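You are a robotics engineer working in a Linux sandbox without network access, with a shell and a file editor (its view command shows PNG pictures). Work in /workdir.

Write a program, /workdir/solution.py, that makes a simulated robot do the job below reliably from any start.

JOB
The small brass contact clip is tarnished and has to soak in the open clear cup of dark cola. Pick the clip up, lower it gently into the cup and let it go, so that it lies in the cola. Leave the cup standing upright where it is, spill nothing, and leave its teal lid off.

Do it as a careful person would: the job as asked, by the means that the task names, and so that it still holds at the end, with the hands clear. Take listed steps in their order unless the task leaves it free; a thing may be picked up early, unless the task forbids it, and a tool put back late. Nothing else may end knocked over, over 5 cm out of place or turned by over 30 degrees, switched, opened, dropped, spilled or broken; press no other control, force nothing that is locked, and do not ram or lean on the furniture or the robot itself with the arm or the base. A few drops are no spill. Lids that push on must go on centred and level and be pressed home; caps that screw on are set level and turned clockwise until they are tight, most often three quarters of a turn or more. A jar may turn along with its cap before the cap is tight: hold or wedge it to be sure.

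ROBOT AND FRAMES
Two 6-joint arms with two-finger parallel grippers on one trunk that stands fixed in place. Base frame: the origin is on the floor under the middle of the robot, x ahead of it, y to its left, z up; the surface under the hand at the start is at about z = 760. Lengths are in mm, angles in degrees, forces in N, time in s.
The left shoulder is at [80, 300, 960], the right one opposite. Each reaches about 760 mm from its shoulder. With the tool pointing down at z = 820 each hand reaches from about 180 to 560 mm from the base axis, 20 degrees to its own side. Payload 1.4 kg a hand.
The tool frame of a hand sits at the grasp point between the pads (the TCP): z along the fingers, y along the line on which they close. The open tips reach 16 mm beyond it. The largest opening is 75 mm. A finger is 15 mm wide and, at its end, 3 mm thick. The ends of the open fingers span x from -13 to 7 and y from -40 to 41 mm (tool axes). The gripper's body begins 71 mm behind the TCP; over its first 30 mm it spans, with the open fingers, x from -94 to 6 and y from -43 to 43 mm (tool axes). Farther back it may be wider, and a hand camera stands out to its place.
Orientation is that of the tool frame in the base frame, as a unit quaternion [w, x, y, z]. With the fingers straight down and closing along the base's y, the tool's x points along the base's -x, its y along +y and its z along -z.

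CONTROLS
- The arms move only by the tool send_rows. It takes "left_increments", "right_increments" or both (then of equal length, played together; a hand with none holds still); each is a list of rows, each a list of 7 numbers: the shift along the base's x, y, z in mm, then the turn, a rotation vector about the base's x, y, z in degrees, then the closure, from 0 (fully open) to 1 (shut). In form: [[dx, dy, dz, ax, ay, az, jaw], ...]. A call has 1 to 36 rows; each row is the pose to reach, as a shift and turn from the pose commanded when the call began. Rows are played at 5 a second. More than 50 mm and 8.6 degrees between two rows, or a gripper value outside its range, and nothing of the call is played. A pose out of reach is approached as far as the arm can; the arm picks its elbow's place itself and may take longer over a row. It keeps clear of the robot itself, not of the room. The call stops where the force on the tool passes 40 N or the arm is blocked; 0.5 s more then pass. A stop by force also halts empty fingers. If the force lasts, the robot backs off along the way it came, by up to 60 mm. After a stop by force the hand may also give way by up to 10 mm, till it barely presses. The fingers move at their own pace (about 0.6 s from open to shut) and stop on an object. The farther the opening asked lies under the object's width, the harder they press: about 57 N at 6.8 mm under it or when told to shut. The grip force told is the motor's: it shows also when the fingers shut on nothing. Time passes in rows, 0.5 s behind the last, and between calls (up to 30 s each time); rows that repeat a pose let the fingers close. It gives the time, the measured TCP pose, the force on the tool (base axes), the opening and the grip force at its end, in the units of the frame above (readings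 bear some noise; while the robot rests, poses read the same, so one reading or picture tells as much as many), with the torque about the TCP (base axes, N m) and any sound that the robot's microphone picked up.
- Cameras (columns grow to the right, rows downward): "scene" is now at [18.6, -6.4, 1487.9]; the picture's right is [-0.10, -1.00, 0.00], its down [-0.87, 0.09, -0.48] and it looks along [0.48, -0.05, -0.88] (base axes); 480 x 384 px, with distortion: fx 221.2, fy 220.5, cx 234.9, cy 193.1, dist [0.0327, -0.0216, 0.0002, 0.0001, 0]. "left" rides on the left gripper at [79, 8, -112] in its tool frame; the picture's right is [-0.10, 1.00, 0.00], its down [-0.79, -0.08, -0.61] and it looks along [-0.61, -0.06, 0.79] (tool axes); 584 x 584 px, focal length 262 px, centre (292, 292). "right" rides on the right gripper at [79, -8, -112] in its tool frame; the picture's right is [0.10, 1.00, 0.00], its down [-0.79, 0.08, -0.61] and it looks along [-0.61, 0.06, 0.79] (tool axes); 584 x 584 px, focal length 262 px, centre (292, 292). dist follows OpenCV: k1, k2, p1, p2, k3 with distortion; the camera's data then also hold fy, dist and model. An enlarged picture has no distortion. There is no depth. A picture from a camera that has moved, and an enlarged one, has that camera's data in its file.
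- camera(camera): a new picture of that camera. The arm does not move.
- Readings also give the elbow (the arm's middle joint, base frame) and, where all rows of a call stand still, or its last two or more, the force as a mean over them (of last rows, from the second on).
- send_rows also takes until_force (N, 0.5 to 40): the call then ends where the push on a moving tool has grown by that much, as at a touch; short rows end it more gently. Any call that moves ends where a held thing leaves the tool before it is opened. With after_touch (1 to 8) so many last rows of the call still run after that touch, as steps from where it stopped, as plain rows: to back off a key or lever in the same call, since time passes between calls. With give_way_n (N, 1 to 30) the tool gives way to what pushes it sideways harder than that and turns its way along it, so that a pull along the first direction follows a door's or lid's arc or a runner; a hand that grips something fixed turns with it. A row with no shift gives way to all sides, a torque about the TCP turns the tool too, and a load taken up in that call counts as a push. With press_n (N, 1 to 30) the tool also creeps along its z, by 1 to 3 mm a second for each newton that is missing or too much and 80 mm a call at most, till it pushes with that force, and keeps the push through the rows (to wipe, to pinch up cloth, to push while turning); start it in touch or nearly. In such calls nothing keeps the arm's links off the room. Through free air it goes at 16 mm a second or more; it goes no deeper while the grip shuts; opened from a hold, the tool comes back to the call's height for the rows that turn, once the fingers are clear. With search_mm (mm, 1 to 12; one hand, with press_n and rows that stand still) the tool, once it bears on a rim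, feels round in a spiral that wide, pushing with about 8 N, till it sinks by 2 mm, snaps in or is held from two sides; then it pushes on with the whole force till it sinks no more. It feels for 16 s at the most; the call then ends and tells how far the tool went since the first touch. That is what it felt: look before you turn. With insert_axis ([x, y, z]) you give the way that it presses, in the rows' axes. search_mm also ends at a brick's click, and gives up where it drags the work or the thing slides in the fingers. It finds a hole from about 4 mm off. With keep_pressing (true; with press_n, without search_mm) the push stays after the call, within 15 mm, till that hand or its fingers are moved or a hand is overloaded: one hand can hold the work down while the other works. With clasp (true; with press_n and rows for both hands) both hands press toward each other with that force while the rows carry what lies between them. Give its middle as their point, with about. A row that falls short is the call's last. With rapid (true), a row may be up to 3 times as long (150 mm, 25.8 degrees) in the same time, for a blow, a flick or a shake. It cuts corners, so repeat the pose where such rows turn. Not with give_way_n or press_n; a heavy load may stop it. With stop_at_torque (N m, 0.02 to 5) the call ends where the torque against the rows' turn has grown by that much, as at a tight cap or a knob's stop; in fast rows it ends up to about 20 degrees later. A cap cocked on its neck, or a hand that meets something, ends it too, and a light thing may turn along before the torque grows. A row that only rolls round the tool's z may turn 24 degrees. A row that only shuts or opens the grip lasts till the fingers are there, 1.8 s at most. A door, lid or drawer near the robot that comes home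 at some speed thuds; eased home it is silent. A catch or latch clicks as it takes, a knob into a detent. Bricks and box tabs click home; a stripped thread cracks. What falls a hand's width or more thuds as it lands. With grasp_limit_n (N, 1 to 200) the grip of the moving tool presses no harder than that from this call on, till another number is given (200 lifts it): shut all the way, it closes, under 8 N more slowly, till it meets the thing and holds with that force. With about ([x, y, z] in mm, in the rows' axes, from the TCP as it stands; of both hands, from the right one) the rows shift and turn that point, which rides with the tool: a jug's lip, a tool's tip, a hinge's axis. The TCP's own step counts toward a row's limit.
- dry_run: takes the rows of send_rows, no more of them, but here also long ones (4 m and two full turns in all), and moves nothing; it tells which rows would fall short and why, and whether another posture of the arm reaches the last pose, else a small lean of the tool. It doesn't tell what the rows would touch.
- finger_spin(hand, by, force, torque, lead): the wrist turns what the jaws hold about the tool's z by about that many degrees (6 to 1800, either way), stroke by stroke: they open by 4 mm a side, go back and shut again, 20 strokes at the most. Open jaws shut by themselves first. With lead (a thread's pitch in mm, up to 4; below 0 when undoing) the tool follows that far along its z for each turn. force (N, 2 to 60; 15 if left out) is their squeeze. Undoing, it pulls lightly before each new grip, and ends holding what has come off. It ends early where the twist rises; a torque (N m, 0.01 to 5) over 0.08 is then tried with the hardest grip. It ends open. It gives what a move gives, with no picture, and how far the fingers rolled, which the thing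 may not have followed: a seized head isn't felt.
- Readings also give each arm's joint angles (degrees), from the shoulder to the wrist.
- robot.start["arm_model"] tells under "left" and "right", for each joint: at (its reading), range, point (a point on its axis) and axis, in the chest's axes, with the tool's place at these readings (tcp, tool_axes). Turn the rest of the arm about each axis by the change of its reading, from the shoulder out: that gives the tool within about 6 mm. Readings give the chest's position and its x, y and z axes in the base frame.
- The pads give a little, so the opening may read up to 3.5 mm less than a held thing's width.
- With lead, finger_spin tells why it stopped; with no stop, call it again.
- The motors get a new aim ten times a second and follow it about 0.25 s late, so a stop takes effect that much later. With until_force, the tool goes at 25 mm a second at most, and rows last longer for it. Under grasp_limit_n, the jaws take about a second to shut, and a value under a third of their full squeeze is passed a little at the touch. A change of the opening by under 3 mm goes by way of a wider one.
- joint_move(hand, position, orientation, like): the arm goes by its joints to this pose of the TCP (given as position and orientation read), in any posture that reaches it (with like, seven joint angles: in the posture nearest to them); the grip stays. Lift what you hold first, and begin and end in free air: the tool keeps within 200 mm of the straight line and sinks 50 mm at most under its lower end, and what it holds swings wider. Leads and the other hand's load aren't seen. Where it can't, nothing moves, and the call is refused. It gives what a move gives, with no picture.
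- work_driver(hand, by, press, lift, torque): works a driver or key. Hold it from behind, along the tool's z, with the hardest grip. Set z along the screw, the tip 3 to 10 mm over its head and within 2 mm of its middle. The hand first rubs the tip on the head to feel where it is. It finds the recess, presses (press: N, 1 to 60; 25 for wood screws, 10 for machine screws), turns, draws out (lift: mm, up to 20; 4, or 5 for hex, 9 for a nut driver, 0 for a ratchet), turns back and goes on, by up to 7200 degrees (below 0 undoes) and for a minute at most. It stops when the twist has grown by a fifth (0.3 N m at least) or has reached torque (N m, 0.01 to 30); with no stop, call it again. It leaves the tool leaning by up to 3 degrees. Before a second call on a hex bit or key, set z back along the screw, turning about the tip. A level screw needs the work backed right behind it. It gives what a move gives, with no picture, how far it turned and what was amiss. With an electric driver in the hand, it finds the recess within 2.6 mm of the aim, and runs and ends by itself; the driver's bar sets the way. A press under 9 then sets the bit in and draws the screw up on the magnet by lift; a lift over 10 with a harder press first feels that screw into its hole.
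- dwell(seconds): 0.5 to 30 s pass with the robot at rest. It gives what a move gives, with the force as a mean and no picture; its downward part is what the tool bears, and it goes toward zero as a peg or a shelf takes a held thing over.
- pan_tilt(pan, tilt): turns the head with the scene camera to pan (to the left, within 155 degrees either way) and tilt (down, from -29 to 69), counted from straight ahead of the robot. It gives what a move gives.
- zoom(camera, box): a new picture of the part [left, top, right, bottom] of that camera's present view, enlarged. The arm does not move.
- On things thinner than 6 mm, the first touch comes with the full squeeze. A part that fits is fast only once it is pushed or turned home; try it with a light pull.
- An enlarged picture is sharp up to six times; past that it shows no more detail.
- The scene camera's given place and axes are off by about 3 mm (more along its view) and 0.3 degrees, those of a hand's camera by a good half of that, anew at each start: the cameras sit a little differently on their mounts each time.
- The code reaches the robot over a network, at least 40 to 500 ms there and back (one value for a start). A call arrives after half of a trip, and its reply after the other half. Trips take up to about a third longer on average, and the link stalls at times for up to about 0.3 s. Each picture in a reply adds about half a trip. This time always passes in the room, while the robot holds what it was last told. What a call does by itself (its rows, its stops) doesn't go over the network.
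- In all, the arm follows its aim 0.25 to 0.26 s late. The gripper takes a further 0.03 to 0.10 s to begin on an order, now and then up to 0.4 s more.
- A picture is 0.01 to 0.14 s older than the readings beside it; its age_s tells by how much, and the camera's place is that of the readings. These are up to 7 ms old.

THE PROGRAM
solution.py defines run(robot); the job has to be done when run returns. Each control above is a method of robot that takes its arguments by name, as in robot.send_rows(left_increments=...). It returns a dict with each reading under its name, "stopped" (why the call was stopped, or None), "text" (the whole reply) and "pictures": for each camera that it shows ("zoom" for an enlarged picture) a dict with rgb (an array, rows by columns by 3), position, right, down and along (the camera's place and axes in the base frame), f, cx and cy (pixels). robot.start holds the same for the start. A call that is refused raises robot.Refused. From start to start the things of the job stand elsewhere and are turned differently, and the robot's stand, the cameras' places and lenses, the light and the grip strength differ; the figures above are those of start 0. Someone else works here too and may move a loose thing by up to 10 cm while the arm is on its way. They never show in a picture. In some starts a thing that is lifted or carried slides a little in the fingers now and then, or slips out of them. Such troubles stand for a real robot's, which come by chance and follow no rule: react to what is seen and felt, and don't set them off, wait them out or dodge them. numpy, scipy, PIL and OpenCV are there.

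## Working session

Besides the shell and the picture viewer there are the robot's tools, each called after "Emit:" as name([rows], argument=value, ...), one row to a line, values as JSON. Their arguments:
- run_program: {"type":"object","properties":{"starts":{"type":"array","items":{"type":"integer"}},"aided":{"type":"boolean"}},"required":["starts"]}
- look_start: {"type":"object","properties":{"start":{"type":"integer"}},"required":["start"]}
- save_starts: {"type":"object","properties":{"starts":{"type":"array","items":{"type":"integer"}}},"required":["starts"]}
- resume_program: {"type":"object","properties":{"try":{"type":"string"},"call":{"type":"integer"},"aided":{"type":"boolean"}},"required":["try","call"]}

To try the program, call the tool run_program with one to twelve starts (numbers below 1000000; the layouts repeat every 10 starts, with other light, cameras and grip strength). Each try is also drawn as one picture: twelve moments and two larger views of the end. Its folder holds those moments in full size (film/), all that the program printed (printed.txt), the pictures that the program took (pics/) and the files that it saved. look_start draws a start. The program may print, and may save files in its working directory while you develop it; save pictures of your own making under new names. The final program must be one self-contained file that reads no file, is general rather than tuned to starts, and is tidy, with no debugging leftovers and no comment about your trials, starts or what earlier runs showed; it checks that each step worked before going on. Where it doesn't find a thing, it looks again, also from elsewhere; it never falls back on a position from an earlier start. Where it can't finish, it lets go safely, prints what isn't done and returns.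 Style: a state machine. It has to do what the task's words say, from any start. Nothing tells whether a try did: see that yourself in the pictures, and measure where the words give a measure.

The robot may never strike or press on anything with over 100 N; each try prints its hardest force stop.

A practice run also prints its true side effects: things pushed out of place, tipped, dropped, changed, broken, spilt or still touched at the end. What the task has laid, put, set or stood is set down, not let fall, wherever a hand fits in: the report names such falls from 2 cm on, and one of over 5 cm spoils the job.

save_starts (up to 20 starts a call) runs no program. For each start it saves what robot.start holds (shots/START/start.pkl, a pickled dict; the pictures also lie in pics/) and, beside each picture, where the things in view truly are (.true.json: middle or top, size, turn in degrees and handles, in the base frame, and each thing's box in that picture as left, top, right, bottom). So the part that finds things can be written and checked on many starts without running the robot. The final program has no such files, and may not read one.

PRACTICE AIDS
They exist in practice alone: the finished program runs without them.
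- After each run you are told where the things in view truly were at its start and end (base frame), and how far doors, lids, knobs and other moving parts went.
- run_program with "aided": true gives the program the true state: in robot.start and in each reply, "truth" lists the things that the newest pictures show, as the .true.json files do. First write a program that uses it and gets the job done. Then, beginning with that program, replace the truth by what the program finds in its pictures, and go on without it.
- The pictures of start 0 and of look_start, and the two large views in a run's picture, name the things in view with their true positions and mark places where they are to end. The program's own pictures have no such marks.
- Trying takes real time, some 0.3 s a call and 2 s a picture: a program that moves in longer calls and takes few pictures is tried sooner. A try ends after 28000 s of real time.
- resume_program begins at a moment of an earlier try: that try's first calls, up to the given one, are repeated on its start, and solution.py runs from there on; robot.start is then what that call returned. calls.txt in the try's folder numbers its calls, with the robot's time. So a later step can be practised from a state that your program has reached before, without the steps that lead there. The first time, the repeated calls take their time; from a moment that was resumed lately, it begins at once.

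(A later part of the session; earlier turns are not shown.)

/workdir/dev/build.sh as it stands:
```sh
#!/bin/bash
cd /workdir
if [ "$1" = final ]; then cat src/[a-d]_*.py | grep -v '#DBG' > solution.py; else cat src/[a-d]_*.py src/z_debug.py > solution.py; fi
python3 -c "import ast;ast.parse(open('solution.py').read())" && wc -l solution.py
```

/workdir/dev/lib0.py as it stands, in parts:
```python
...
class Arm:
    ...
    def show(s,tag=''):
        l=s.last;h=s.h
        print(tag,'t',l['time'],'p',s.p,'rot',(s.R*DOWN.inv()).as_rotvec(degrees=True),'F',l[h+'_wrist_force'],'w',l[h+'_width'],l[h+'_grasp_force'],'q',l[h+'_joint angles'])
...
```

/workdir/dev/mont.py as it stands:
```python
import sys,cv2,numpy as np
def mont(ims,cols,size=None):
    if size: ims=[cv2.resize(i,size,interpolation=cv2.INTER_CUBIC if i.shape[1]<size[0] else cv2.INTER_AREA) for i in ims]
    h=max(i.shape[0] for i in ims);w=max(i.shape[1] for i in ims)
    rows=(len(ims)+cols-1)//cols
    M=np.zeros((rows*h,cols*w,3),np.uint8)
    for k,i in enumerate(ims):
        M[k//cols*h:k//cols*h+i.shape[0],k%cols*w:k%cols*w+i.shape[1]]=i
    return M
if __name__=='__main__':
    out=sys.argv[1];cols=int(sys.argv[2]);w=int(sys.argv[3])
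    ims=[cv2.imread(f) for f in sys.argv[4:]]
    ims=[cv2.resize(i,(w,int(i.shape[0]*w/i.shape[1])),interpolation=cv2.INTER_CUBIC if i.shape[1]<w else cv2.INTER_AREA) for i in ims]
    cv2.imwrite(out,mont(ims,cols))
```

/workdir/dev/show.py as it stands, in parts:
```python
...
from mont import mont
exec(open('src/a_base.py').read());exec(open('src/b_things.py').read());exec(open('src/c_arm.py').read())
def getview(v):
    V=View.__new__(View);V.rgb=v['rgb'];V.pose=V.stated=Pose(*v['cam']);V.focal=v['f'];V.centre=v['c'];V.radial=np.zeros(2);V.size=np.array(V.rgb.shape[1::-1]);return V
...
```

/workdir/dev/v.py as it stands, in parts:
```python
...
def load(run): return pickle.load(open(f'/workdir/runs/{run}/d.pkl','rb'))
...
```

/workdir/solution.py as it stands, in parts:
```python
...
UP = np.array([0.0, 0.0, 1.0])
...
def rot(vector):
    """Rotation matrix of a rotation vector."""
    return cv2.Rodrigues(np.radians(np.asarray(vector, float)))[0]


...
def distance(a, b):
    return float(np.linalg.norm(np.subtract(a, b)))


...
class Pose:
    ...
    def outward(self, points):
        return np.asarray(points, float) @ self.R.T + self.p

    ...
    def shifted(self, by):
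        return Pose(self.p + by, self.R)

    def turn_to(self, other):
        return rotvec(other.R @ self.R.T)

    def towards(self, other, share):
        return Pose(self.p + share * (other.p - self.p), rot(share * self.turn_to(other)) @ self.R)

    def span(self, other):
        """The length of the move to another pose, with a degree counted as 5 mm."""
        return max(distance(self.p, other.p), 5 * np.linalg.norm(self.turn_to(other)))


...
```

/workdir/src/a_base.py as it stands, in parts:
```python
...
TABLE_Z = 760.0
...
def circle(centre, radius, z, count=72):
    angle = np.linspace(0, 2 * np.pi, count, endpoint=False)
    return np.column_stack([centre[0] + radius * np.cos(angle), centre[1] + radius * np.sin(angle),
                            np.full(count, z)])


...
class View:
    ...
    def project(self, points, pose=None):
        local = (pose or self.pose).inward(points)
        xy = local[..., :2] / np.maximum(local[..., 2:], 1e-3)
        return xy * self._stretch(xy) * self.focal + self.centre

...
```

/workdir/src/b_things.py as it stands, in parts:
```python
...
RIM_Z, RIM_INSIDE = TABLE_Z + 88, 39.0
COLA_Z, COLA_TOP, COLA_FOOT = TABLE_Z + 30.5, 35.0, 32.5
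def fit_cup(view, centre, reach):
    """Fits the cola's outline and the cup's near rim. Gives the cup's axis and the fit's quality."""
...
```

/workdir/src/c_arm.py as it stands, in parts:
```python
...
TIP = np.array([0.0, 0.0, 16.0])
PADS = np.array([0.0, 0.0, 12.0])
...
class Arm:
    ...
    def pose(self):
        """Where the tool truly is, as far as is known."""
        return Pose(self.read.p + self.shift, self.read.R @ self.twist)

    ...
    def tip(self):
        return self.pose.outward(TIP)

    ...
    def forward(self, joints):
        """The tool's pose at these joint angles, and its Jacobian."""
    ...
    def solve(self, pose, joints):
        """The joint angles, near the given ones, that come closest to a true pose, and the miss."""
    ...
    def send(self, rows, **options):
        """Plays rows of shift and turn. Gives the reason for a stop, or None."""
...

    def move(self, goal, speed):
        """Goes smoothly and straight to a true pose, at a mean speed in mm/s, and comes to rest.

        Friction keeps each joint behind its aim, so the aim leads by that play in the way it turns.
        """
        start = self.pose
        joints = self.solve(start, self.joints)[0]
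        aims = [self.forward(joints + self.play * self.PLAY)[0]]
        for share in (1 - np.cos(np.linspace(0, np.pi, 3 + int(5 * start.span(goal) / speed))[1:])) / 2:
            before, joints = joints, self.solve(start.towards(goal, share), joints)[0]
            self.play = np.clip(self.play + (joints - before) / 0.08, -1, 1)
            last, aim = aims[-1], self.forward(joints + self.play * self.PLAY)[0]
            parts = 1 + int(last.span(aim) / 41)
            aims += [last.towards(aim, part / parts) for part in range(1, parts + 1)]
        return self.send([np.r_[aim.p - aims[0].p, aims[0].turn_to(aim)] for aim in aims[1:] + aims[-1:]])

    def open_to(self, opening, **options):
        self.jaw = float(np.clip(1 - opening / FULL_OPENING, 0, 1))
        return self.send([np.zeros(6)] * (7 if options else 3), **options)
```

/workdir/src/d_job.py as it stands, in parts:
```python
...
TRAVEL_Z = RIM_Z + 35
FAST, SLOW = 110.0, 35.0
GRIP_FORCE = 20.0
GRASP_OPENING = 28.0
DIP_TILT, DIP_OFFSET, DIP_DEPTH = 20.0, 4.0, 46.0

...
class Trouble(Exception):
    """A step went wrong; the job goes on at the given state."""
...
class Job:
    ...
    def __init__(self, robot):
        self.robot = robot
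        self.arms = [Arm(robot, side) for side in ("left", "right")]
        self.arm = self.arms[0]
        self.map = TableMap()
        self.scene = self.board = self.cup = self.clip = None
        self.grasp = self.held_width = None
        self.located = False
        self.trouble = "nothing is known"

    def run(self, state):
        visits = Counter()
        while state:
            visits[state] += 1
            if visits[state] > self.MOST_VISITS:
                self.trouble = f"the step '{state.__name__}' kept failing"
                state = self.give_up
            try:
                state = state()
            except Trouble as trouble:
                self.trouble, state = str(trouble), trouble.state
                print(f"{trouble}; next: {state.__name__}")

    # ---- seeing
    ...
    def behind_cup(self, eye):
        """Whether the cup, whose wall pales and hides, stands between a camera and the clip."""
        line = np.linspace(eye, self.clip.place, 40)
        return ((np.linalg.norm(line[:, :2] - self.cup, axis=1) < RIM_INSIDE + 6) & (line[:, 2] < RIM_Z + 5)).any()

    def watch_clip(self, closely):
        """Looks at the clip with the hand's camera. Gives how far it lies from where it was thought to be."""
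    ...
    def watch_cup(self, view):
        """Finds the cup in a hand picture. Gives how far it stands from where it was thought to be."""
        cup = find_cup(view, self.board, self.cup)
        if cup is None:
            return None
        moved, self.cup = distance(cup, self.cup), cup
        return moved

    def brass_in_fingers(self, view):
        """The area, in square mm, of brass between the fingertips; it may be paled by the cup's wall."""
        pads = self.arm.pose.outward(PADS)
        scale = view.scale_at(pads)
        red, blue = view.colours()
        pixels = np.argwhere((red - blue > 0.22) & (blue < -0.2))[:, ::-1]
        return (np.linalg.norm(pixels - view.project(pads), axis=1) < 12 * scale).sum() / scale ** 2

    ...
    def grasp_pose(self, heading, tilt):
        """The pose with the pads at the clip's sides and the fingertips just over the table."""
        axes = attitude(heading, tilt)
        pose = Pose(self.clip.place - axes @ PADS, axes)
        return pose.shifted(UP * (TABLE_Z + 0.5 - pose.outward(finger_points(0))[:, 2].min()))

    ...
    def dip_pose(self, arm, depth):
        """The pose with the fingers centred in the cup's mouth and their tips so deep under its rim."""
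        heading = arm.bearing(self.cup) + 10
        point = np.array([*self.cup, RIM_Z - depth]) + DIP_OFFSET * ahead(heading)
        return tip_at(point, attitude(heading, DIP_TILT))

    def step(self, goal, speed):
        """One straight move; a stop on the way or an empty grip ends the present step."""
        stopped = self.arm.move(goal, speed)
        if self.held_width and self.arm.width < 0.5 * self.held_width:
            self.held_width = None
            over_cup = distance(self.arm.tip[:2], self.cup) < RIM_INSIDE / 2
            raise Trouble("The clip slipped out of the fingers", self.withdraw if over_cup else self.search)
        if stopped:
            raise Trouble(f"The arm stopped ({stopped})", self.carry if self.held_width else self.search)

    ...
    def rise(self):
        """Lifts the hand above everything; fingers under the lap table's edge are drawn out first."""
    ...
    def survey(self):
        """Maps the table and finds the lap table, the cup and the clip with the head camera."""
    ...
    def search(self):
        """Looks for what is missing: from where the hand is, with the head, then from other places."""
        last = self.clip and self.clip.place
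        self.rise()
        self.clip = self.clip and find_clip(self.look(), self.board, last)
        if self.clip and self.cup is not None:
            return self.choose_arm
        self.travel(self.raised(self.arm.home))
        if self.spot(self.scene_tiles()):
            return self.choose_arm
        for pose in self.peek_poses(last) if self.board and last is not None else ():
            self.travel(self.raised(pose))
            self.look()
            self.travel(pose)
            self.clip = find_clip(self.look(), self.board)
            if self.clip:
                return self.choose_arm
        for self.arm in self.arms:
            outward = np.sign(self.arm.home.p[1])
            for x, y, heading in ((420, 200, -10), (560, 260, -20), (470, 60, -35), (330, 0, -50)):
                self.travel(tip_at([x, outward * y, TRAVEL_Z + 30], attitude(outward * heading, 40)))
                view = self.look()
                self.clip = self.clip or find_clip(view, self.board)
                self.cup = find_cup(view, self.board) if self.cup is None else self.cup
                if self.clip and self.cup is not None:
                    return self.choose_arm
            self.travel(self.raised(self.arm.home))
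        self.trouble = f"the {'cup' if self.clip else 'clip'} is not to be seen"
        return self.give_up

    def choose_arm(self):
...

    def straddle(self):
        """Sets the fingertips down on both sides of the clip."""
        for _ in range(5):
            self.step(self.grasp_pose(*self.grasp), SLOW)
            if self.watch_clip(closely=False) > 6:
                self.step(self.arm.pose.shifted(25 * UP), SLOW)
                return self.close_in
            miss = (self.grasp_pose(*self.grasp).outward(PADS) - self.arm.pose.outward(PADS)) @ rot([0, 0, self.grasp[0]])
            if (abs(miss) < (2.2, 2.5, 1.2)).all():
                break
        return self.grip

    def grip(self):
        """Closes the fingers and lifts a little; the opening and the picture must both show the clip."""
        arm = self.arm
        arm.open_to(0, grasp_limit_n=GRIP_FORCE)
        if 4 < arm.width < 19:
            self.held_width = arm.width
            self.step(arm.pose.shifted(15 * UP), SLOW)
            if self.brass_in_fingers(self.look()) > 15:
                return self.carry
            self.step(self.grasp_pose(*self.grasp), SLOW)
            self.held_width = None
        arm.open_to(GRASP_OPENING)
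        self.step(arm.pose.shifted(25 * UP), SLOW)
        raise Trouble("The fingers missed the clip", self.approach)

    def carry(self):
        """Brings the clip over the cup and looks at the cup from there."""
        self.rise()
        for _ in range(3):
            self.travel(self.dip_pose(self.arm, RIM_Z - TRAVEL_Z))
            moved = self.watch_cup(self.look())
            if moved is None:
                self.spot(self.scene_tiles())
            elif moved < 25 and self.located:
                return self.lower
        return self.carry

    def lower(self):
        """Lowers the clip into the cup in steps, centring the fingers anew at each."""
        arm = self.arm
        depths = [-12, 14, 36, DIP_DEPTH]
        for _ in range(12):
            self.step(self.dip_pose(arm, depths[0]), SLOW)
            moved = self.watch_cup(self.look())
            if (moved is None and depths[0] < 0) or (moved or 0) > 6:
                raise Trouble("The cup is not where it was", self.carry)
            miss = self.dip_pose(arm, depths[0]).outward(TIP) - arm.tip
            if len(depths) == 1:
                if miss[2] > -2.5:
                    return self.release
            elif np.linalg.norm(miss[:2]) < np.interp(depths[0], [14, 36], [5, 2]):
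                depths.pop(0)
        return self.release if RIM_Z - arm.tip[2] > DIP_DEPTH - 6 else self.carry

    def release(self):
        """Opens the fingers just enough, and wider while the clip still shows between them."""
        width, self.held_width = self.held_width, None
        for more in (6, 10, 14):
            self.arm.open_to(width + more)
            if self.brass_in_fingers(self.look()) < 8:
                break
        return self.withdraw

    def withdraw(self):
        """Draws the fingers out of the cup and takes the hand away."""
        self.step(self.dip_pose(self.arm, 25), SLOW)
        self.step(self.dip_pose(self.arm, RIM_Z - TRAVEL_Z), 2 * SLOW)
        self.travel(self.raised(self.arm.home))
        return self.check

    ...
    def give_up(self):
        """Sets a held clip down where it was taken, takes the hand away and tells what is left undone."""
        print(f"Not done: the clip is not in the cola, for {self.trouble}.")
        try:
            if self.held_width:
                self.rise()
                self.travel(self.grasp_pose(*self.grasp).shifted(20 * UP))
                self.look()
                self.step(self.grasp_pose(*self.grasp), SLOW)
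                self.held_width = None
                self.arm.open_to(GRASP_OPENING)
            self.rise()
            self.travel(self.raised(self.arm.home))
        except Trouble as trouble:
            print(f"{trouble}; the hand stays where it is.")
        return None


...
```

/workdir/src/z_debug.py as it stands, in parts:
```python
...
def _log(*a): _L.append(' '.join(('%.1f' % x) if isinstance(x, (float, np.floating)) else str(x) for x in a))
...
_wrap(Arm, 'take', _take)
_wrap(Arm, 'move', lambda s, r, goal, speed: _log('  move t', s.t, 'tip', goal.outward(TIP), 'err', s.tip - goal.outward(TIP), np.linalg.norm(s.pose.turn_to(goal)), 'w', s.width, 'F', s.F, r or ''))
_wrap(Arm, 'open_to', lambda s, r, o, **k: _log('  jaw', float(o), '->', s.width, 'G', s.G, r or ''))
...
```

```bash
cd /workdir && sed -n '/== close_in/,/== carry/p' runs/015_start206/log.txt | cut -c1-110; python3 dev/show.py 120 4 015_start201:9,10,11,12; cp dev/m1.png dev/m2.png; python3 dev/show.py 45 4 015_start206:3,4,5,6,7,8,12 015_start202:7; python3 -c "
import cv2,numpy as np
cv2.imwrite('dev/m1.png',np.vstack([cv2.imread('dev/m2.png'),cv2.imread('dev/m1.png')]))"
```

```text
== close_in [16. 20.]
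  move t 13.3 tip [601.9 183.  817.3] err [ 0.2 -0.5  1.1] 0.2 w 27.9 F [-8.1  3.   0.1] 
  look 1 110 shift [-1.9  9.5 -3.8] [-1.8  1.3  4.6] tip [600.8 183.1 817.5]
    clip [600.7 182.7] 16 fit 0.7 moved 0.1
  move t 15.0 tip [602.  183.1 782.3] err [1.5 1.7 3.1] 0.6 w 27.9 F [ 1.5 -0.3  2. ] 
  look 2 98 shift [-2.5  7.  -3.9] [-1.6  1.3  4.8] tip [602.5 182.1 785.4]
    clip [600.7 182.7] 12 fit 0.7 moved 0.0
== straddle [16. 20.]
  move t 17.2 tip [602.  183.1 762.3] err [-2.2  0.8 -1.7] 0.5 w 27.9 F [-5.7  0.7  2. ] 
  look 3 64 shift [-2.5  6.8 -3.6] [-1.6  1.3  4.8] tip [599.4 183.4 760.9]
    clip [600.4 182.7] 16 fit 0.6 moved 0.3
  move t 18.6 tip [601.8 183.1 762.3] err [ 1.7 -0.3 -1. ] 0.4 w 27.9 F [-4.9  1.   1.8] 
  look 4 70 shift [-2.7  6.5 -4. ] [-1.5  1.3  4.9] tip [603.  182.5 761. ]
    clip [600.8 182.8] 12 fit 0.5 moved 0.3
  move t 20.1 tip [602.1 183.2 762.3] err [ 2.9  0.6 -0.2] 0.6 w 28.0 F [ 7.7 -2.  -0.6] 
  look 5 74 shift [-2.9  6.6 -5.1] [-1.6  1.4  4.8] tip [604.2 183.7 761. ]
    clip [600.6 182.9] 12 fit 0.5 moved 0.2
  move t 21.6 tip [601.9 183.2 762.3] err [-0.9 -0.3 -1.2] 0.3 w 28.0 F [ 8.4 -1.9 -0.5] 
  look 6 67 shift [-2.6  8.3 -5.1] [-1.6  1.4  4.7] tip [601.  184.4 760.9]
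    clip [600.6 182.9] 12 fit 0.5 moved 0.0
  move t 23.1 tip [601.9 183.2 762.3] err [-1.   0.2 -0.4] 0.3 w 28.0 F [ 3.   0.  -1.5] 
  look 7 66 shift [-2.1  9.3 -5.2] [-1.7  1.4  4.6] tip [600.8 184.5 761.7]
    clip [600.7 182.9] 12 fit 0.5 moved 0.1
== grip [16. 20.]
  jaw 0.0 -> 6.2 G 23.9 
  move t 28.4 tip [604.4 183.5 781.5] err [-3.2  0.6 -7.3] 0.9 w 6.2 F [-0.3  0.  -2. ] 
  look 8 99 shift [-2.2  9.3 -5.2] [-1.7  1.4  4.6] tip [600.7 184.1 774.2]
    brass 114.3
== carry [16. 20.]
```

View /workdir/dev/m1.png

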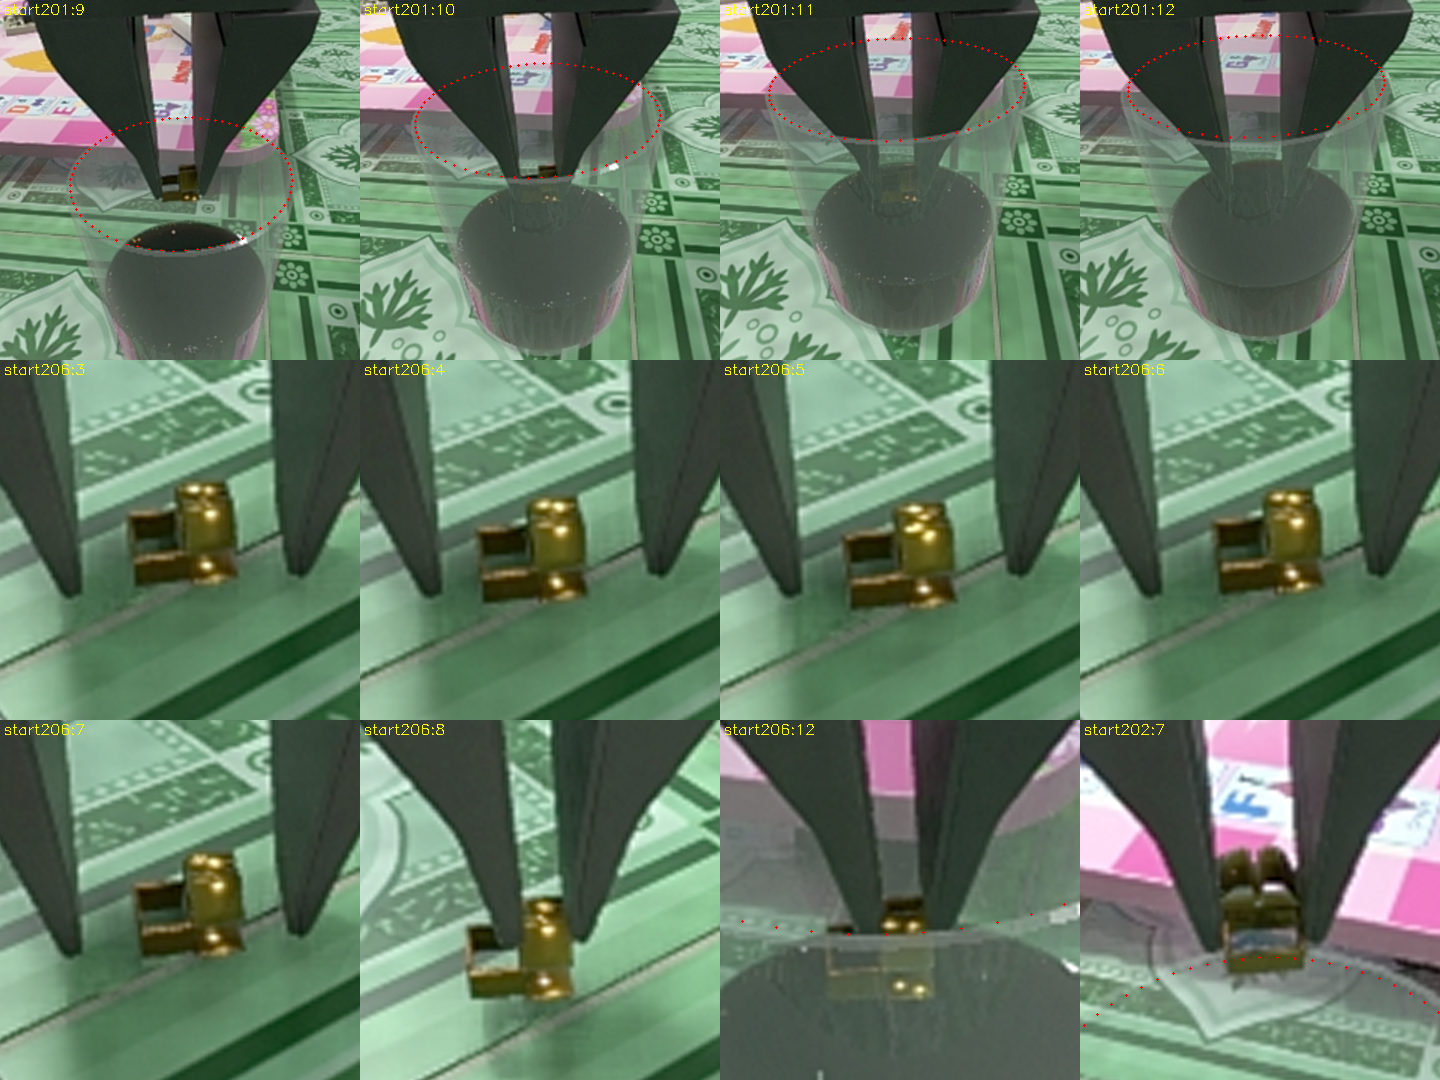

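```bash
cd /workdir && cat > dev/drift.py <<'EOF'
import sys,glob,re,numpy as np
np.set_printoptions(precision=1,suppress=True)
def vec(l,k): return np.array(re.search(k+r' \[([^\]]*)\]',l).group(1).split(),float)
for r in sys.argv[1:]:
  for d in sorted(glob.glob(f'runs/{r}_*')):
    L=open(d+'/log.txt').read().split('\n');o=[]
    for i,l in enumerate(L):
        if l.startswith('== grip') and L[i+2].startswith('  move'):
            look=[x for x in L[:i] if x.startswith('  look')][-1];mv=[x for x in L[:i] if x.startswith('  move')][-1]
            k=max(j for j in range(i) if L[j].startswith('== straddle'))
            n=sum(x.startswith('  move') for x in L[k:i])
            o.append('n%d w%s drift %s lastF %s lift err %s'%(n,L[i+1].split()[3],vec(L[i+2],'tip')-[0,0,15]-vec(look,'tip'),vec(mv,'F'),vec(L[i+2],'err')))
    print(d[5:],*o)
EOF
python3 dev/drift.py 010 014 015; cat runs/015_start206/calls.txt | sed -n 18,32p
```

```text
010_start100
010_start101 n1 w14.1 drift [ 2.8 -0.4  0.4] lastF [-0.8 -0.6  4.9] lift err [-3.1 -0.2 -3.8]
010_start102 n2 w11.2 drift [-1.9 -0.2  1. ] lastF [ 3.6 -0.3 -1.7] lift err [-0.   0.7 -2.5]
010_start104 n1 w11.2 drift [2.4 0.5 0.6] lastF [-2.1  0.4  2.3] lift err [-1.3 -0.  -4.9]
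010_start105 n2 w10.9 drift [0.3 1.  0.1] lastF [-2.8  0.1  2.7] lift err [ 0.3 -0.2 -3.2]
010_start106 n1 w13.5 drift [ 0.8  0.9 -0.9] lastF [-0.6  0.4  1.8] lift err [0.2 0.1 1.1]
010_start107
010_start108
010_start109 n1 w11.5 drift [ 0.4  0.1 -0.3] lastF [ 0.4 -0.3  1.4] lift err [-1.3  0.6 -1. ]
014_start110 n2 w11.1 drift [ 1.7 -0.5  0.1] lastF [-1.   0.4  1.3] lift err [-1.5 -0.2 -4.7]
014_start114 n1 w10.9 drift [ 0.4 -0.5  0.3] lastF [4.1 1.3 0.5] lift err [ 0.8 -0.3  1.9]
014_start115
014_start117 n1 w14.0 drift [-0.1  0.3 -0.2] lastF [-0.6 -0.2  3.7] lift err [-0.7  0.9 -1. ]
015_start200 n1 w13.7 drift [-0.4 -0.6 -1.3] lastF [-3.   0.5  1.3] lift err [ 0.3  0.  -1. ]
015_start201 n3 w13.5 drift [ 0.3  0.  -0.1] lastF [ 4.1 -1.1 -2.1] lift err [-0.   0.1  0.1]
015_start202 n1 w11.1 drift [-1.   0.6 -0.3] lastF [-0.8 -0.4  2.1] lift err [-0.5  0.6 -2.8]
015_start203 n1 w11.2 drift [ 1.2 -0.7 -0.6] lastF [0.1 0.4 1.6] lift err [-0.1  0.7 -0.4]
015_start204 n2 w11.1 drift [0.7 0.  0. ] lastF [-4.1 -0.2  0.9] lift err [ 0.8 -0.3 -1.6]
015_start205 n1 w11.1 drift [ 0.6 -0.6  0. ] lastF [-1.1  0.5  3.6] lift err [-1.1 -0.1 -4.5]
015_start206 n5 w6.2 drift [ 3.6 -1.   4.8] lastF [ 3.   0.  -1.5] lift err [-3.2  0.6 -7.3]
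015_start207 n2 w11.1 drift [ 2. -1.  0.] lastF [-6.7  1.3  1.1] lift err [-2.6  1.3 -3. ]
015_start208 n2 w11.4 drift [-2.3 -1.4  0.2] lastF [ 6.4 -0.7  2.3] lift err [ 0.1  0.2 -5.1]
015_start209 n1 w11.3 drift [ 0.9 -0.1 -0.1] lastF [-0.2  0.   2.2] lift err [-0.8  0.2 -1.3]
18 18.6 s send_rows
19 18.7 s camera
20 20.1 s send_rows
21 20.2 s camera
22 21.6 s send_rows
23 21.7 s camera
24 23.1 s send_rows
25 23.2 s camera
26 26.8 s send_rows
27 28.4 s send_rows
28 28.5 s camera
29 31.0 s send_rows
30 34.0 s send_rows
31 34.1 s camera
32 35.9 s send_rows
```

```bash
cd /workdir && cat > dev/cupfit.py <<'EOF'
import sys
sys.argv=sys.argv[:1]+sys.argv[1:]
src=open('dev/show.py').read().split("if __name__")[0];exec(src)
np.set_printoptions(precision=1,suppress=True)
run=sys.argv[1];D=pickle.load(open(f'runs/{run}/views.pkl','rb'));ims=[]
c0=D['views'][int(sys.argv[2])]['cup']
for i in map(int,sys.argv[2:]):
    v=D['views'][i];V=getview(v);c=c0
    for _ in range(3): c,q=fit_cup(V,c,4.0)
    print(i,c,'%.2f'%q)
    u=V.project([*c0,TABLE_Z+55]);half=105;k=270/half;x0,y0=u-half
    im=cv2.warpAffine(v['rgb'][...,::-1].copy(),np.array([[k,0,-x0*k],[0,k,-y0*k]]),(540,540),flags=cv2.INTER_CUBIC)
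    im=(255*(im/255.)**.6).astype(np.uint8)
    for r,z in((RIM_INSIDE,RIM_Z),(COLA_TOP,COLA_Z),(COLA_FOOT,762)):
        for p in V.project(circle(c0,r,z,36)): cv2.circle(im,tuple(((p-[x0,y0])*k).round().astype(int)),1,(0,0,255),-1)
    ims.append(im[::-1,::-1].copy())
cv2.imwrite('dev/m1.png',mont(ims,3))
EOF
python3 dev/cupfit.py 015_start201 10 11 12
```

```text
10 [355.4  36.9] 0.62
11 [355.3  36.9] 0.52
12 [355.4  37. ] 0.67
```

View /workdir/dev/m1.png

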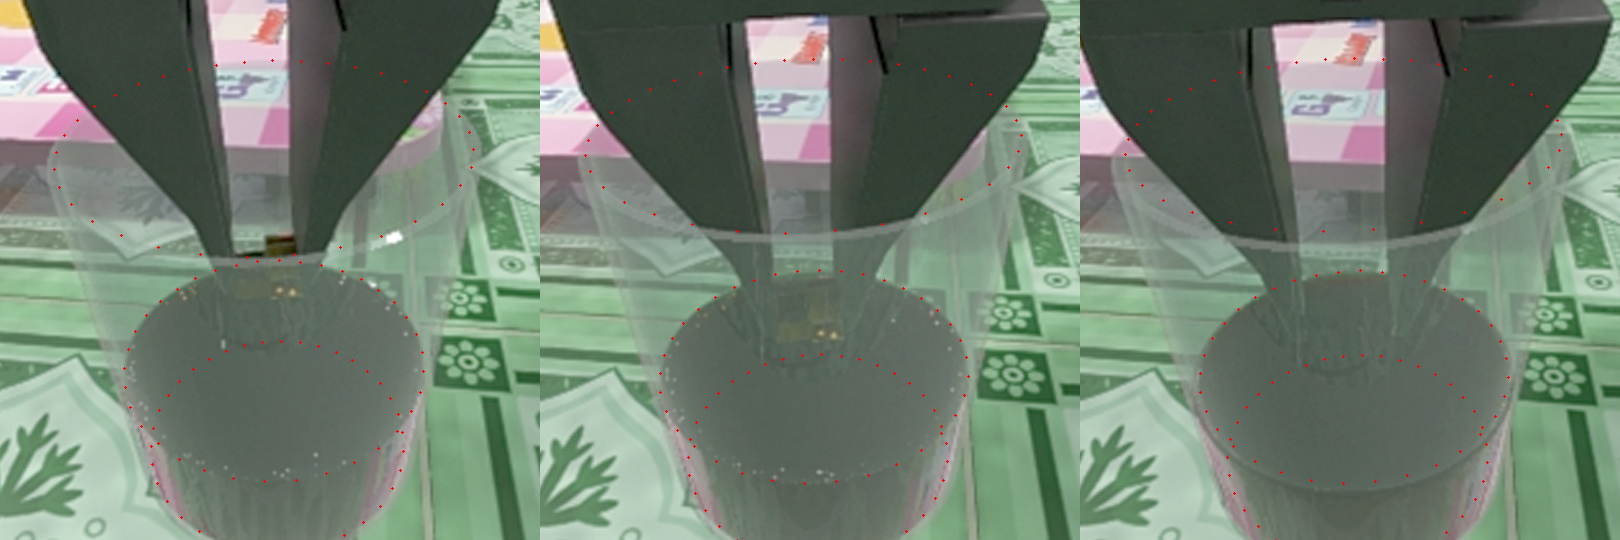

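```bash
cd /workdir && python3 - <<'EOF'
def sub(s,a,b):
    assert s.count(a)==1,a
    return s.replace(a,b)
s=open('src/c_arm.py').read()
a=s.index("    def move(self");b=s.index("    def open_to(")
s=s[:a]+'''    def move(self, goal, speed, via=None):
        """Goes smoothly and straight to a true pose, perhaps via another, at a mean speed in mm/s.

        Friction keeps each joint behind its aim, so the aim leads by that play in the way it turns.
        """
        way = [self.pose, via, goal] if via else [self.pose, goal]
        joints = self.solve(way[0], self.joints)[0]
        aims = [self.forward(joints + self.play * self.PLAY)[0]]
        for start, end in zip(way, way[1:]):
            for share in (1 - np.cos(np.linspace(0, np.pi, 3 + int(5 * start.span(end) / speed))[1:])) / 2:
                before, joints = joints, self.solve(start.towards(end, share), joints)[0]
                self.play = np.clip(self.play + (joints - before) / 0.08, -1, 1)
                last, aim = aims[-1], self.forward(joints + self.play * self.PLAY)[0]
                parts = 1 + int(last.span(aim) / 41)
                aims += [last.towards(aim, part / parts) for part in range(1, parts + 1)]
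            aims.append(aims[-1])
        return self.send([np.r_[aim.p - aims[0].p, aims[0].turn_to(aim)] for aim in aims[1:]])

'''+s[b:]
open('src/c_arm.py','w').write(s)

s=open('src/d_job.py').read()
s=sub(s,"DIP_TILT, DIP_OFFSET, DIP_DEPTH = 20.0, 4.0, 46.0","DIP_TILT, DIP_OFFSET, DIP_DEPTH = 20.0, 4.5, 44.0")
s=sub(s,'''    def step(self, goal, speed):
        """One straight move; a stop on the way or an empty grip ends the present step."""
        stopped = self.arm.move(goal, speed)
''','''    def step(self, goal, speed, via=None):
        """One move; a stop on the way or an empty grip ends the present state."""
        stopped = self.arm.move(goal, speed, via)
''')
a=s.index("    def straddle(self");b=s.index("    def carry(self")
s=s[:a]+'''    def straddle(self):
        """Sets the fingertips down on both sides of the clip. They always come from above, so that they stay down."""
        for _ in range(4):
            goal = self.grasp_pose(*self.grasp)
            self.step(goal, SLOW, via=goal.shifted(12 * UP) if self.arm.pose.p[2] < goal.p[2] + 12 else None)
            if self.watch_clip(closely=False) > 6:
                self.step(self.arm.pose.shifted(25 * UP), SLOW)
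                return self.close_in
            miss = self.grasp_pose(*self.grasp).outward(PADS) - self.arm.pose.outward(PADS)
            if (abs(miss @ rot([0, 0, self.grasp[0]])) < (2.5, 3.0, 1.5)).all() and miss[2] > -1.0:
                break
        return self.grip

    def grip(self):
        """Closes the fingers and lifts a little; the opening and the picture must both show the clip."""
        arm = self.arm
        arm.open_to(0, grasp_limit_n=GRIP_FORCE)
        # A hold on the clip's narrow top alone will do only when fuller holds have failed.
        if (9 if self.visits[self.grip] < 3 else 3) < arm.width < 19:
            self.held_width = arm.width
            self.step(arm.pose.shifted(20 * UP), SLOW)
            view = self.look()
            if self.brass_in_fingers(view) > 6 or self.behind_cup(view.pose.p):
                return self.carry
            self.step(self.grasp_pose(*self.grasp), SLOW)
            self.held_width = None
        arm.open_to(GRASP_OPENING)
        self.step(arm.pose.shifted(25 * UP), SLOW)
        raise Trouble("The fingers have no good hold of the clip", self.approach)

'''+s[b:]
s=sub(s,'''        self.located = False
        self.trouble = "nothing is known"

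    def run(self, state):
        visits = Counter()
        while state:
            visits[state] += 1
            if visits[state] > self.MOST_VISITS:
                self.trouble = f"the step '{state.__name__}' kept failing"
                state = self.give_up
            try:
                state = state()
            except Trouble as trouble:
                self.trouble, state = str(trouble), trouble.state
                print(f"{trouble}; next: {state.__name__}")
''','''        self.located = False
        self.visits = Counter()

    def run(self, state):
        while state:
            self.visits[state] += 1
            try:
                if self.visits[state] > self.MOST_VISITS:
                    raise Trouble(f"The step '{state.__name__}' keeps failing", self.give_up)
                state = state()
            except Trouble as trouble:
                state = trouble.state
                print(f"{trouble}; next: {state.__name__}.")
''')
s=sub(s,'''        self.trouble = f"the {'cup' if self.clip else 'clip'} is not to be seen"
        return self.give_up
''','''        raise Trouble(f"The {'cup' if self.clip else 'clip'} is not to be seen", self.give_up)
''')
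s=sub(s,'''print(f"Not done: the clip is not in the cola, for {self.trouble}.")''','''print("Not done: the clip has not been lowered into the cola.")''')
a=s.index("    def lower(self");b=s.index("    def withdraw(self")
s=s[:a]+'''    def lower(self):
        """Lowers the clip into the cup in steps, centring the fingers anew at each."""
        arm = self.arm
        depths = [-12, 14, 34, DIP_DEPTH]
        for _ in range(12):
            self.step(self.dip_pose(arm, depths[0]), SLOW)
            view = self.look()
            # Deeper in, the fingers hide too much of the cup.
            if depths[0] < 20:
                moved = self.watch_cup(view)
                if (moved is None and depths[0] < 0) or (moved or 0) > 6:
                    raise Trouble("The cup is not where it was", self.carry)
            miss = self.dip_pose(arm, depths[0]).outward(TIP) - arm.tip
            if len(depths) == 1:
                if miss[2] > -2.5:
                    return self.release
            elif np.linalg.norm(miss[:2]) < np.interp(depths[0], [14, 34], [5, 2]):
                depths.pop(0)
        return self.release if RIM_Z - arm.tip[2] > DIP_DEPTH - 4 else self.carry

    def release(self):
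        """Opens the fingers just enough, and wider while the clip still shows between them."""
        width, self.held_width = self.held_width, None
        for more in (4.5, 9, 13):
            self.arm.open_to(width + more)
            if self.brass_in_fingers(self.look()) < 6:
                break
        return self.withdraw

'''+s[b:]
open('src/d_job.py','w').write(s)
z=open('src/z_debug.py').read()
z=z.replace("lambda s, r, goal, speed:","lambda s, r, goal, speed, via=None:")
open('src/z_debug.py','w').write(z)
EOF
cat > dev/setup_slip.py <<'EOF'
import random
def setup(J):
    move=J.arm.move;done=[]
    layout=min(WHEN,key=lambda k:distance(k,J_cup(J)))
    return J.survey
EOF
cat > dev/setup_slip.py <<'EOF'
def setup(J):
    state=J.survey()
    mode=WHEN[min(WHEN,key=lambda k:distance(k,J.cup))]
    while state!=J.carry:
        try: state=state()
        except Trouble as t: state=t.state
    a=J.arm
    if mode>0: J.rise()
    if mode>0: a.move(a.pose.towards(J.dip_pose(a,RIM_Z-TRAVEL_Z),mode),FAST)
    w=J.held_width;a.open_to(20);a.open_to(0);_log('dropped',mode);print('staged drop',mode)
    return J.carry
EOF
dev/build.sh && cat dev/setup_slip.py >> solution.py && echo 'WHEN={(398,121):0.4,(357,37):0.6,(386,98):0.65,(421,69):1.0,(450,174):0.0,(418,142):0.01}' >> solution.py
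```

```text
1223 solution.py
```

Emit:
run_program(starts=[210,211,212,213,214,215])

```text
start 210: the program ran to its end; ended at 158 s after 135 calls; force stops 0; side effects: none; picture: runs/016_start210/film.png
truly, at the start (base frame, mm): brass contact clip middle [599.0, 216.0, 765.0], turned 88.0 degrees; drinking cup middle [398.0, 121.0, 804.0], turned -64.0 degrees; triple socket middle [595.0, -177.0, 808.0], turned -17.0 degrees; socket lead middle [672.0, -286.0, 811.0]; cup lid middle [262.0, -78.0, 767.0], turned -45.0 degrees; socket lead middle [689.0, -255.0, 814.0]; switch module middle [705.0, -336.0, 811.0], turned -14.0 degrees; switch plate middle [730.0, -343.0, 803.0], turned -14.0 degrees; socket module middle [728.0, -198.0, 805.0], turned -40.0 degrees; twin socket module middle [743.0, -346.0, 812.0], turned -14.0 degrees; insulating tape roll middle [722.0, 77.0, 821.0], turned -5.0 degrees; wire offcut middle [782.0, -250.0, 798.0]; insulating tape roll middle [722.0, 77.0, 804.0], turned -45.0 degrees; lap table middle [778.0, -141.0, 778.0], turned -45.0 degrees; nipper pliers middle [828.0, -249.0, 809.0], turned -33.0 degrees; silver-side wire tail middle [769.0, -70.0, 823.0]
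truly, at the end (base frame, mm): drinking cup middle [398.0, 121.0, 804.0], turned -64.0 degrees; triple socket middle [606.0, -157.0, 808.0], turned -20.0 degrees; cup lid middle [262.0, -78.0, 767.0], turned -45.0 degrees; socket lead middle [678.0, -269.0, 811.0]; socket lead middle [697.0, -239.0, 814.0]; switch module middle [708.0, -321.0, 811.0], turned -17.0 degrees; jumper wire middle [719.0, -351.0, 824.0]; jumper wire middle [731.0, -337.0, 825.0]; switch plate middle [732.0, -329.0, 803.0], turned -17.0 degrees; twin socket module middle [745.0, -333.0, 812.0], turned -17.0 degrees; socket module middle [738.0, -184.0, 805.0], turned -43.0 degrees; insulating tape roll middle [746.0, 90.0, 821.0], turned -8.0 degrees; insulating tape roll middle [745.0, 91.0, 804.0], turned -48.0 degrees; wire scrap middle [754.0, -513.0, 762.0]; nipper pliers middle [835.0, -240.0, 809.0], turned -35.0 degrees; lap table middle [791.0, -130.0, 778.0], turned -48.0 degrees
truly, parts that move: folding leg turns from 0 (shut) to 100 (open) degrees: 0.5 at the start, 0.5 to 0.5 on the way, 0.5 at the end
staged drop 0.4
The clip slipped out of the fingers; next: withdraw.
The clip lies on the table; next: choose_arm.
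Done: the clip was let go in the cola and the cup stands where it stood.

start 211: the program ran to its end; ended at 82 s after 67 calls; force stops 0; side effects: none; picture: runs/016_start211/film.png
truly, at the start (base frame, mm): drinking cup middle [357.0, 37.0, 804.0], turned -94.0 degrees; triple socket middle [595.0, -177.0, 808.0], turned -17.0 degrees; socket lead middle [672.0, -286.0, 811.0]; cup lid middle [262.0, -78.0, 767.0], turned -45.0 degrees; socket lead middle [689.0, -255.0, 814.0]; switch module middle [705.0, -336.0, 811.0], turned -14.0 degrees; jumper wire middle [717.0, -366.0, 824.0]; switch plate middle [730.0, -343.0, 803.0], turned -14.0 degrees; socket module middle [728.0, -198.0, 805.0], turned -40.0 degrees; twin socket module middle [743.0, -346.0, 812.0], turned -14.0 degrees; wire offcut middle [782.0, -250.0, 798.0]; insulating tape roll middle [722.0, 77.0, 821.0], turned -5.0 degrees; insulating tape roll middle [722.0, 77.0, 804.0], turned -45.0 degrees; lap table middle [778.0, -141.0, 778.0], turned -45.0 degrees; nipper pliers middle [828.0, -249.0, 809.0], turned -33.0 degrees; silver-side wire tail middle [769.0, -70.0, 823.0]
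truly, at the end (base frame, mm): drinking cup middle [357.0, 37.0, 804.0], turned -94.0 degrees; triple socket middle [595.0, -177.0, 808.0], turned -17.0 degrees; socket lead middle [672.0, -286.0, 811.0]; cup lid middle [262.0, -78.0, 767.0], turned -45.0 degrees; socket lead middle [689.0, -255.0, 814.0]; switch module middle [705.0, -336.0, 811.0], turned -14.0 degrees; switch plate middle [730.0, -343.0, 803.0], turned -14.0 degrees; socket module middle [728.0, -198.0, 805.0], turned -40.0 degrees; twin socket module middle [743.0, -346.0, 812.0], turned -14.0 degrees; wire offcut middle [782.0, -250.0, 798.0]; insulating tape roll middle [722.0, 77.0, 821.0], turned -5.0 degrees; insulating tape roll middle [722.0, 77.0, 804.0], turned -45.0 degrees; lap table middle [778.0, -141.0, 778.0], turned -45.0 degrees; nipper pliers middle [828.0, -249.0, 809.0], turned -33.0 degrees
truly, parts that move: folding leg turns from 0 (shut) to 100 (open) degrees: 0 at the start, 0 to 0 on the way, 0 at the end
staged drop 0.6
The clip slipped out of the fingers; next: withdraw.
The clip lies on the table; next: choose_arm.
Done: the clip was let go in the cola and the cup stands where it stood.

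start 212: the program ran to its end; ended at 48 s after 33 calls; force stops 0; side effects: contact clip on the floor; contact clip was dropped, not set down; picture: runs/016_start212/film.png
truly, at the start (base frame, mm): brass contact clip middle [453.0, 190.0, 765.0], turned 102.0 degrees; drinking cup middle [386.0, 98.0, 804.0], turned -164.0 degrees; triple socket middle [630.0, -142.0, 808.0], turned -17.0 degrees; cup lid middle [297.0, -42.0, 767.0], turned -45.0 degrees; socket lead middle [707.0, -251.0, 811.0]; socket lead middle [725.0, -220.0, 814.0]; switch module middle [740.0, -301.0, 811.0], turned -14.0 degrees; long screw middle [747.0, -186.0, 798.0], turned -51.0 degrees; switch plate middle [765.0, -307.0, 803.0], turned -14.0 degrees; twin socket module middle [778.0, -311.0, 812.0], turned -14.0 degrees; socket module middle [763.0, -163.0, 805.0], turned -40.0 degrees; insulating tape roll middle [757.0, 112.0, 821.0], turned -5.0 degrees; insulating tape roll middle [757.0, 112.0, 804.0], turned -45.0 degrees; wire offcut middle [817.0, -215.0, 798.0]; wire scrap middle [789.0, -477.0, 762.0]
truly, at the end (base frame, mm): brass contact clip middle [123.0, 446.0, 6.0], turned -155.0 degrees; drinking cup middle [386.0, 98.0, 804.0], turned -164.0 degrees; triple socket middle [630.0, -142.0, 808.0], turned -17.0 degrees; cup lid middle [297.0, -42.0, 767.0], turned -45.0 degrees; socket lead middle [707.0, -251.0, 811.0]; socket lead middle [725.0, -220.0, 814.0]; switch module middle [740.0, -301.0, 811.0], turned -14.0 degrees; switch plate middle [765.0, -307.0, 803.0], turned -14.0 degrees; twin socket module middle [778.0, -311.0, 812.0], turned -14.0 degrees; socket module middle [763.0, -163.0, 805.0], turned -40.0 degrees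; insulating tape roll middle [757.0, 112.0, 821.0], turned -5.0 degrees; insulating tape roll middle [757.0, 112.0, 804.0], turned -45.0 degrees; wire offcut middle [817.0, -215.0, 798.0]
staged drop 0.65
The clip slipped out of the fingers; next: withdraw.
Done: the clip was let go in the cola and the cup stands where it stood.

start 213: the program ran to its end; ended at 40 s after 33 calls; force stops 0; side effects: contact clip was dropped, not set down; picture: runs/016_start213/film.png
truly, at the start (base frame, mm): brass contact clip middle [488.0, 219.0, 765.0], turned 109.0 degrees; drinking cup middle [421.0, 69.0, 804.0], turned -156.0 degrees; triple socket middle [595.0, -177.0, 808.0], turned -17.0 degrees; socket lead middle [672.0, -286.0, 811.0]; cup lid middle [262.0, -78.0, 767.0], turned -45.0 degrees; socket lead middle [689.0, -255.0, 814.0]; switch module middle [705.0, -336.0, 811.0], turned -14.0 degrees; long screw middle [712.0, -221.0, 798.0], turned -51.0 degrees; switch plate middle [730.0, -343.0, 803.0], turned -14.0 degrees; socket module middle [728.0, -198.0, 805.0], turned -40.0 degrees; twin socket module middle [743.0, -346.0, 812.0], turned -14.0 degrees; wire offcut middle [782.0, -250.0, 798.0]; insulating tape roll middle [722.0, 77.0, 821.0], turned -5.0 degrees; insulating tape roll middle [722.0, 77.0, 804.0], turned -45.0 degrees; lap table middle [778.0, -141.0, 778.0], turned -45.0 degrees; nipper pliers middle [828.0, -249.0, 809.0], turned -33.0 degrees
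truly, at the end (base frame, mm): brass contact clip middle [401.0, 68.0, 769.0], turned 0.0 degrees; drinking cup middle [421.0, 69.0, 804.0], turned -156.0 degrees; triple socket middle [595.0, -177.0, 808.0], turned -17.0 degrees; socket lead middle [672.0, -286.0, 811.0]; cup lid middle [262.0, -78.0, 767.0], turned -45.0 degrees; socket lead middle [689.0, -255.0, 814.0]; switch module middle [705.0, -336.0, 811.0], turned -14.0 degrees; switch plate middle [730.0, -343.0, 803.0], turned -14.0 degrees; socket module middle [728.0, -198.0, 805.0], turned -40.0 degrees; twin socket module middle [743.0, -346.0, 812.0], turned -14.0 degrees; wire offcut middle [782.0, -250.0, 798.0]; insulating tape roll middle [722.0, 77.0, 821.0], turned -5.0 degrees; insulating tape roll middle [722.0, 77.0, 804.0], turned -45.0 degrees; lap table middle [778.0, -141.0, 778.0], turned -45.0 degrees; nipper pliers middle [828.0, -249.0, 809.0], turned -33.0 degrees; silver-side wire tail middle [769.0, -70.0, 823.0]
staged drop 1.0
The clip slipped out of the fingers; next: withdraw.
Done: the clip was let go in the cola and the cup stands where it stood.

start 214: the program ran to its end; ended at 77 s after 66 calls; force stops 0; side effects: none; picture: runs/016_start214/film.png
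truly, at the start (base frame, mm): brass contact clip middle [660.0, 284.0, 765.0], turned -74.0 degrees; drinking cup middle [450.0, 174.0, 804.0], turned -2.0 degrees; cup lid middle [332.0, -7.0, 767.0], turned -45.0 degrees; triple socket middle [665.0, -106.0, 808.0], turned -17.0 degrees; socket lead middle [743.0, -215.0, 811.0]; switch module middle [776.0, -266.0, 811.0], turned -14.0 degrees; socket lead middle [760.0, -184.0, 814.0]; jumper wire middle [788.0, -295.0, 824.0]; jumper wire middle [799.0, -280.0, 825.0]; switch plate middle [800.0, -272.0, 803.0], turned -14.0 degrees; long screw middle [782.0, -151.0, 798.0], turned -51.0 degrees; twin socket module middle [813.0, -275.0, 812.0], turned -14.0 degrees; insulating tape roll middle [793.0, 147.0, 821.0], turned -5.0 degrees; insulating tape roll middle [792.0, 148.0, 804.0], turned -45.0 degrees; socket module middle [798.0, -127.0, 805.0], turned -40.0 degrees
truly, at the end (base frame, mm): drinking cup middle [450.0, 174.0, 804.0], turned -2.0 degrees; cup lid middle [332.0, -7.0, 767.0], turned -45.0 degrees; triple socket middle [665.0, -106.0, 808.0], turned -17.0 degrees; socket lead middle [743.0, -215.0, 811.0]; switch module middle [776.0, -266.0, 811.0], turned -14.0 degrees; socket lead middle [760.0, -184.0, 814.0]; jumper wire middle [788.0, -295.0, 824.0]; jumper wire middle [799.0, -280.0, 825.0]; switch plate middle [800.0, -272.0, 803.0], turned -14.0 degrees; twin socket module middle [813.0, -275.0, 812.0], turned -14.0 degrees; insulating tape roll middle [793.0, 147.0, 821.0], turned -5.0 degrees; insulating tape roll middle [792.0, 148.0, 804.0], turned -45.0 degrees; socket module middle [798.0, -127.0, 805.0], turned -40.0 degrees
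staged drop 0.0
The clip slipped out of the fingers; next: search.
Done: the clip was let go in the cola and the cup stands where it stood.

start 215: the program ran to its end; ended at 95 s after 71 calls; force stops 0; side effects: none; picture: runs/016_start215/film.png
truly, at the start (base frame, mm): brass contact clip middle [606.0, 270.0, 765.0], turned -53.0 degrees; drinking cup middle [418.0, 142.0, 804.0], turned -103.0 degrees; triple socket middle [595.0, -177.0, 808.0], turned -17.0 degrees; cup lid middle [262.0, -78.0, 767.0], turned -45.0 degrees; socket lead middle [672.0, -286.0, 811.0]; socket lead middle [689.0, -255.0, 814.0]; switch module middle [705.0, -336.0, 811.0], turned -14.0 degrees; jumper wire middle [717.0, -366.0, 824.0]; jumper wire middle [729.0, -350.0, 825.0]; switch plate middle [730.0, -343.0, 803.0], turned -14.0 degrees; socket module middle [728.0, -198.0, 805.0], turned -40.0 degrees; twin socket module middle [743.0, -346.0, 812.0], turned -14.0 degrees; insulating tape roll middle [722.0, 77.0, 821.0], turned -5.0 degrees; wire offcut middle [782.0, -250.0, 798.0]; insulating tape roll middle [722.0, 77.0, 804.0], turned -45.0 degrees; lap table middle [778.0, -141.0, 778.0], turned -45.0 degrees
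truly, at the end (base frame, mm): drinking cup middle [418.0, 142.0, 804.0], turned -103.0 degrees; triple socket middle [595.0, -177.0, 808.0], turned -17.0 degrees; cup lid middle [262.0, -78.0, 767.0], turned -45.0 degrees; socket lead middle [672.0, -286.0, 811.0]; socket lead middle [689.0, -255.0, 814.0]; switch module middle [705.0, -336.0, 811.0], turned -14.0 degrees; jumper wire middle [717.0, -366.0, 824.0]; jumper wire middle [729.0, -350.0, 825.0]; switch plate middle [730.0, -343.0, 803.0], turned -14.0 degrees; socket module middle [728.0, -198.0, 805.0], turned -40.0 degrees; twin socket module middle [743.0, -346.0, 812.0], turned -14.0 degrees; wire offcut middle [782.0, -250.0, 798.0]; insulating tape roll middle [722.0, 77.0, 821.0], turned -5.0 degrees; insulating tape roll middle [722.0, 77.0, 804.0], turned -45.0 degrees; lap table middle [778.0, -141.0, 778.0], turned -45.0 degrees; nipper pliers middle [828.0, -249.0, 809.0], turned -33.0 degrees
staged drop 0.01
The clip slipped out of the fingers; next: withdraw.
The clip lies on the table; next: choose_arm.
Done: the clip was let go in the cola and the cup stands where it stood.
```

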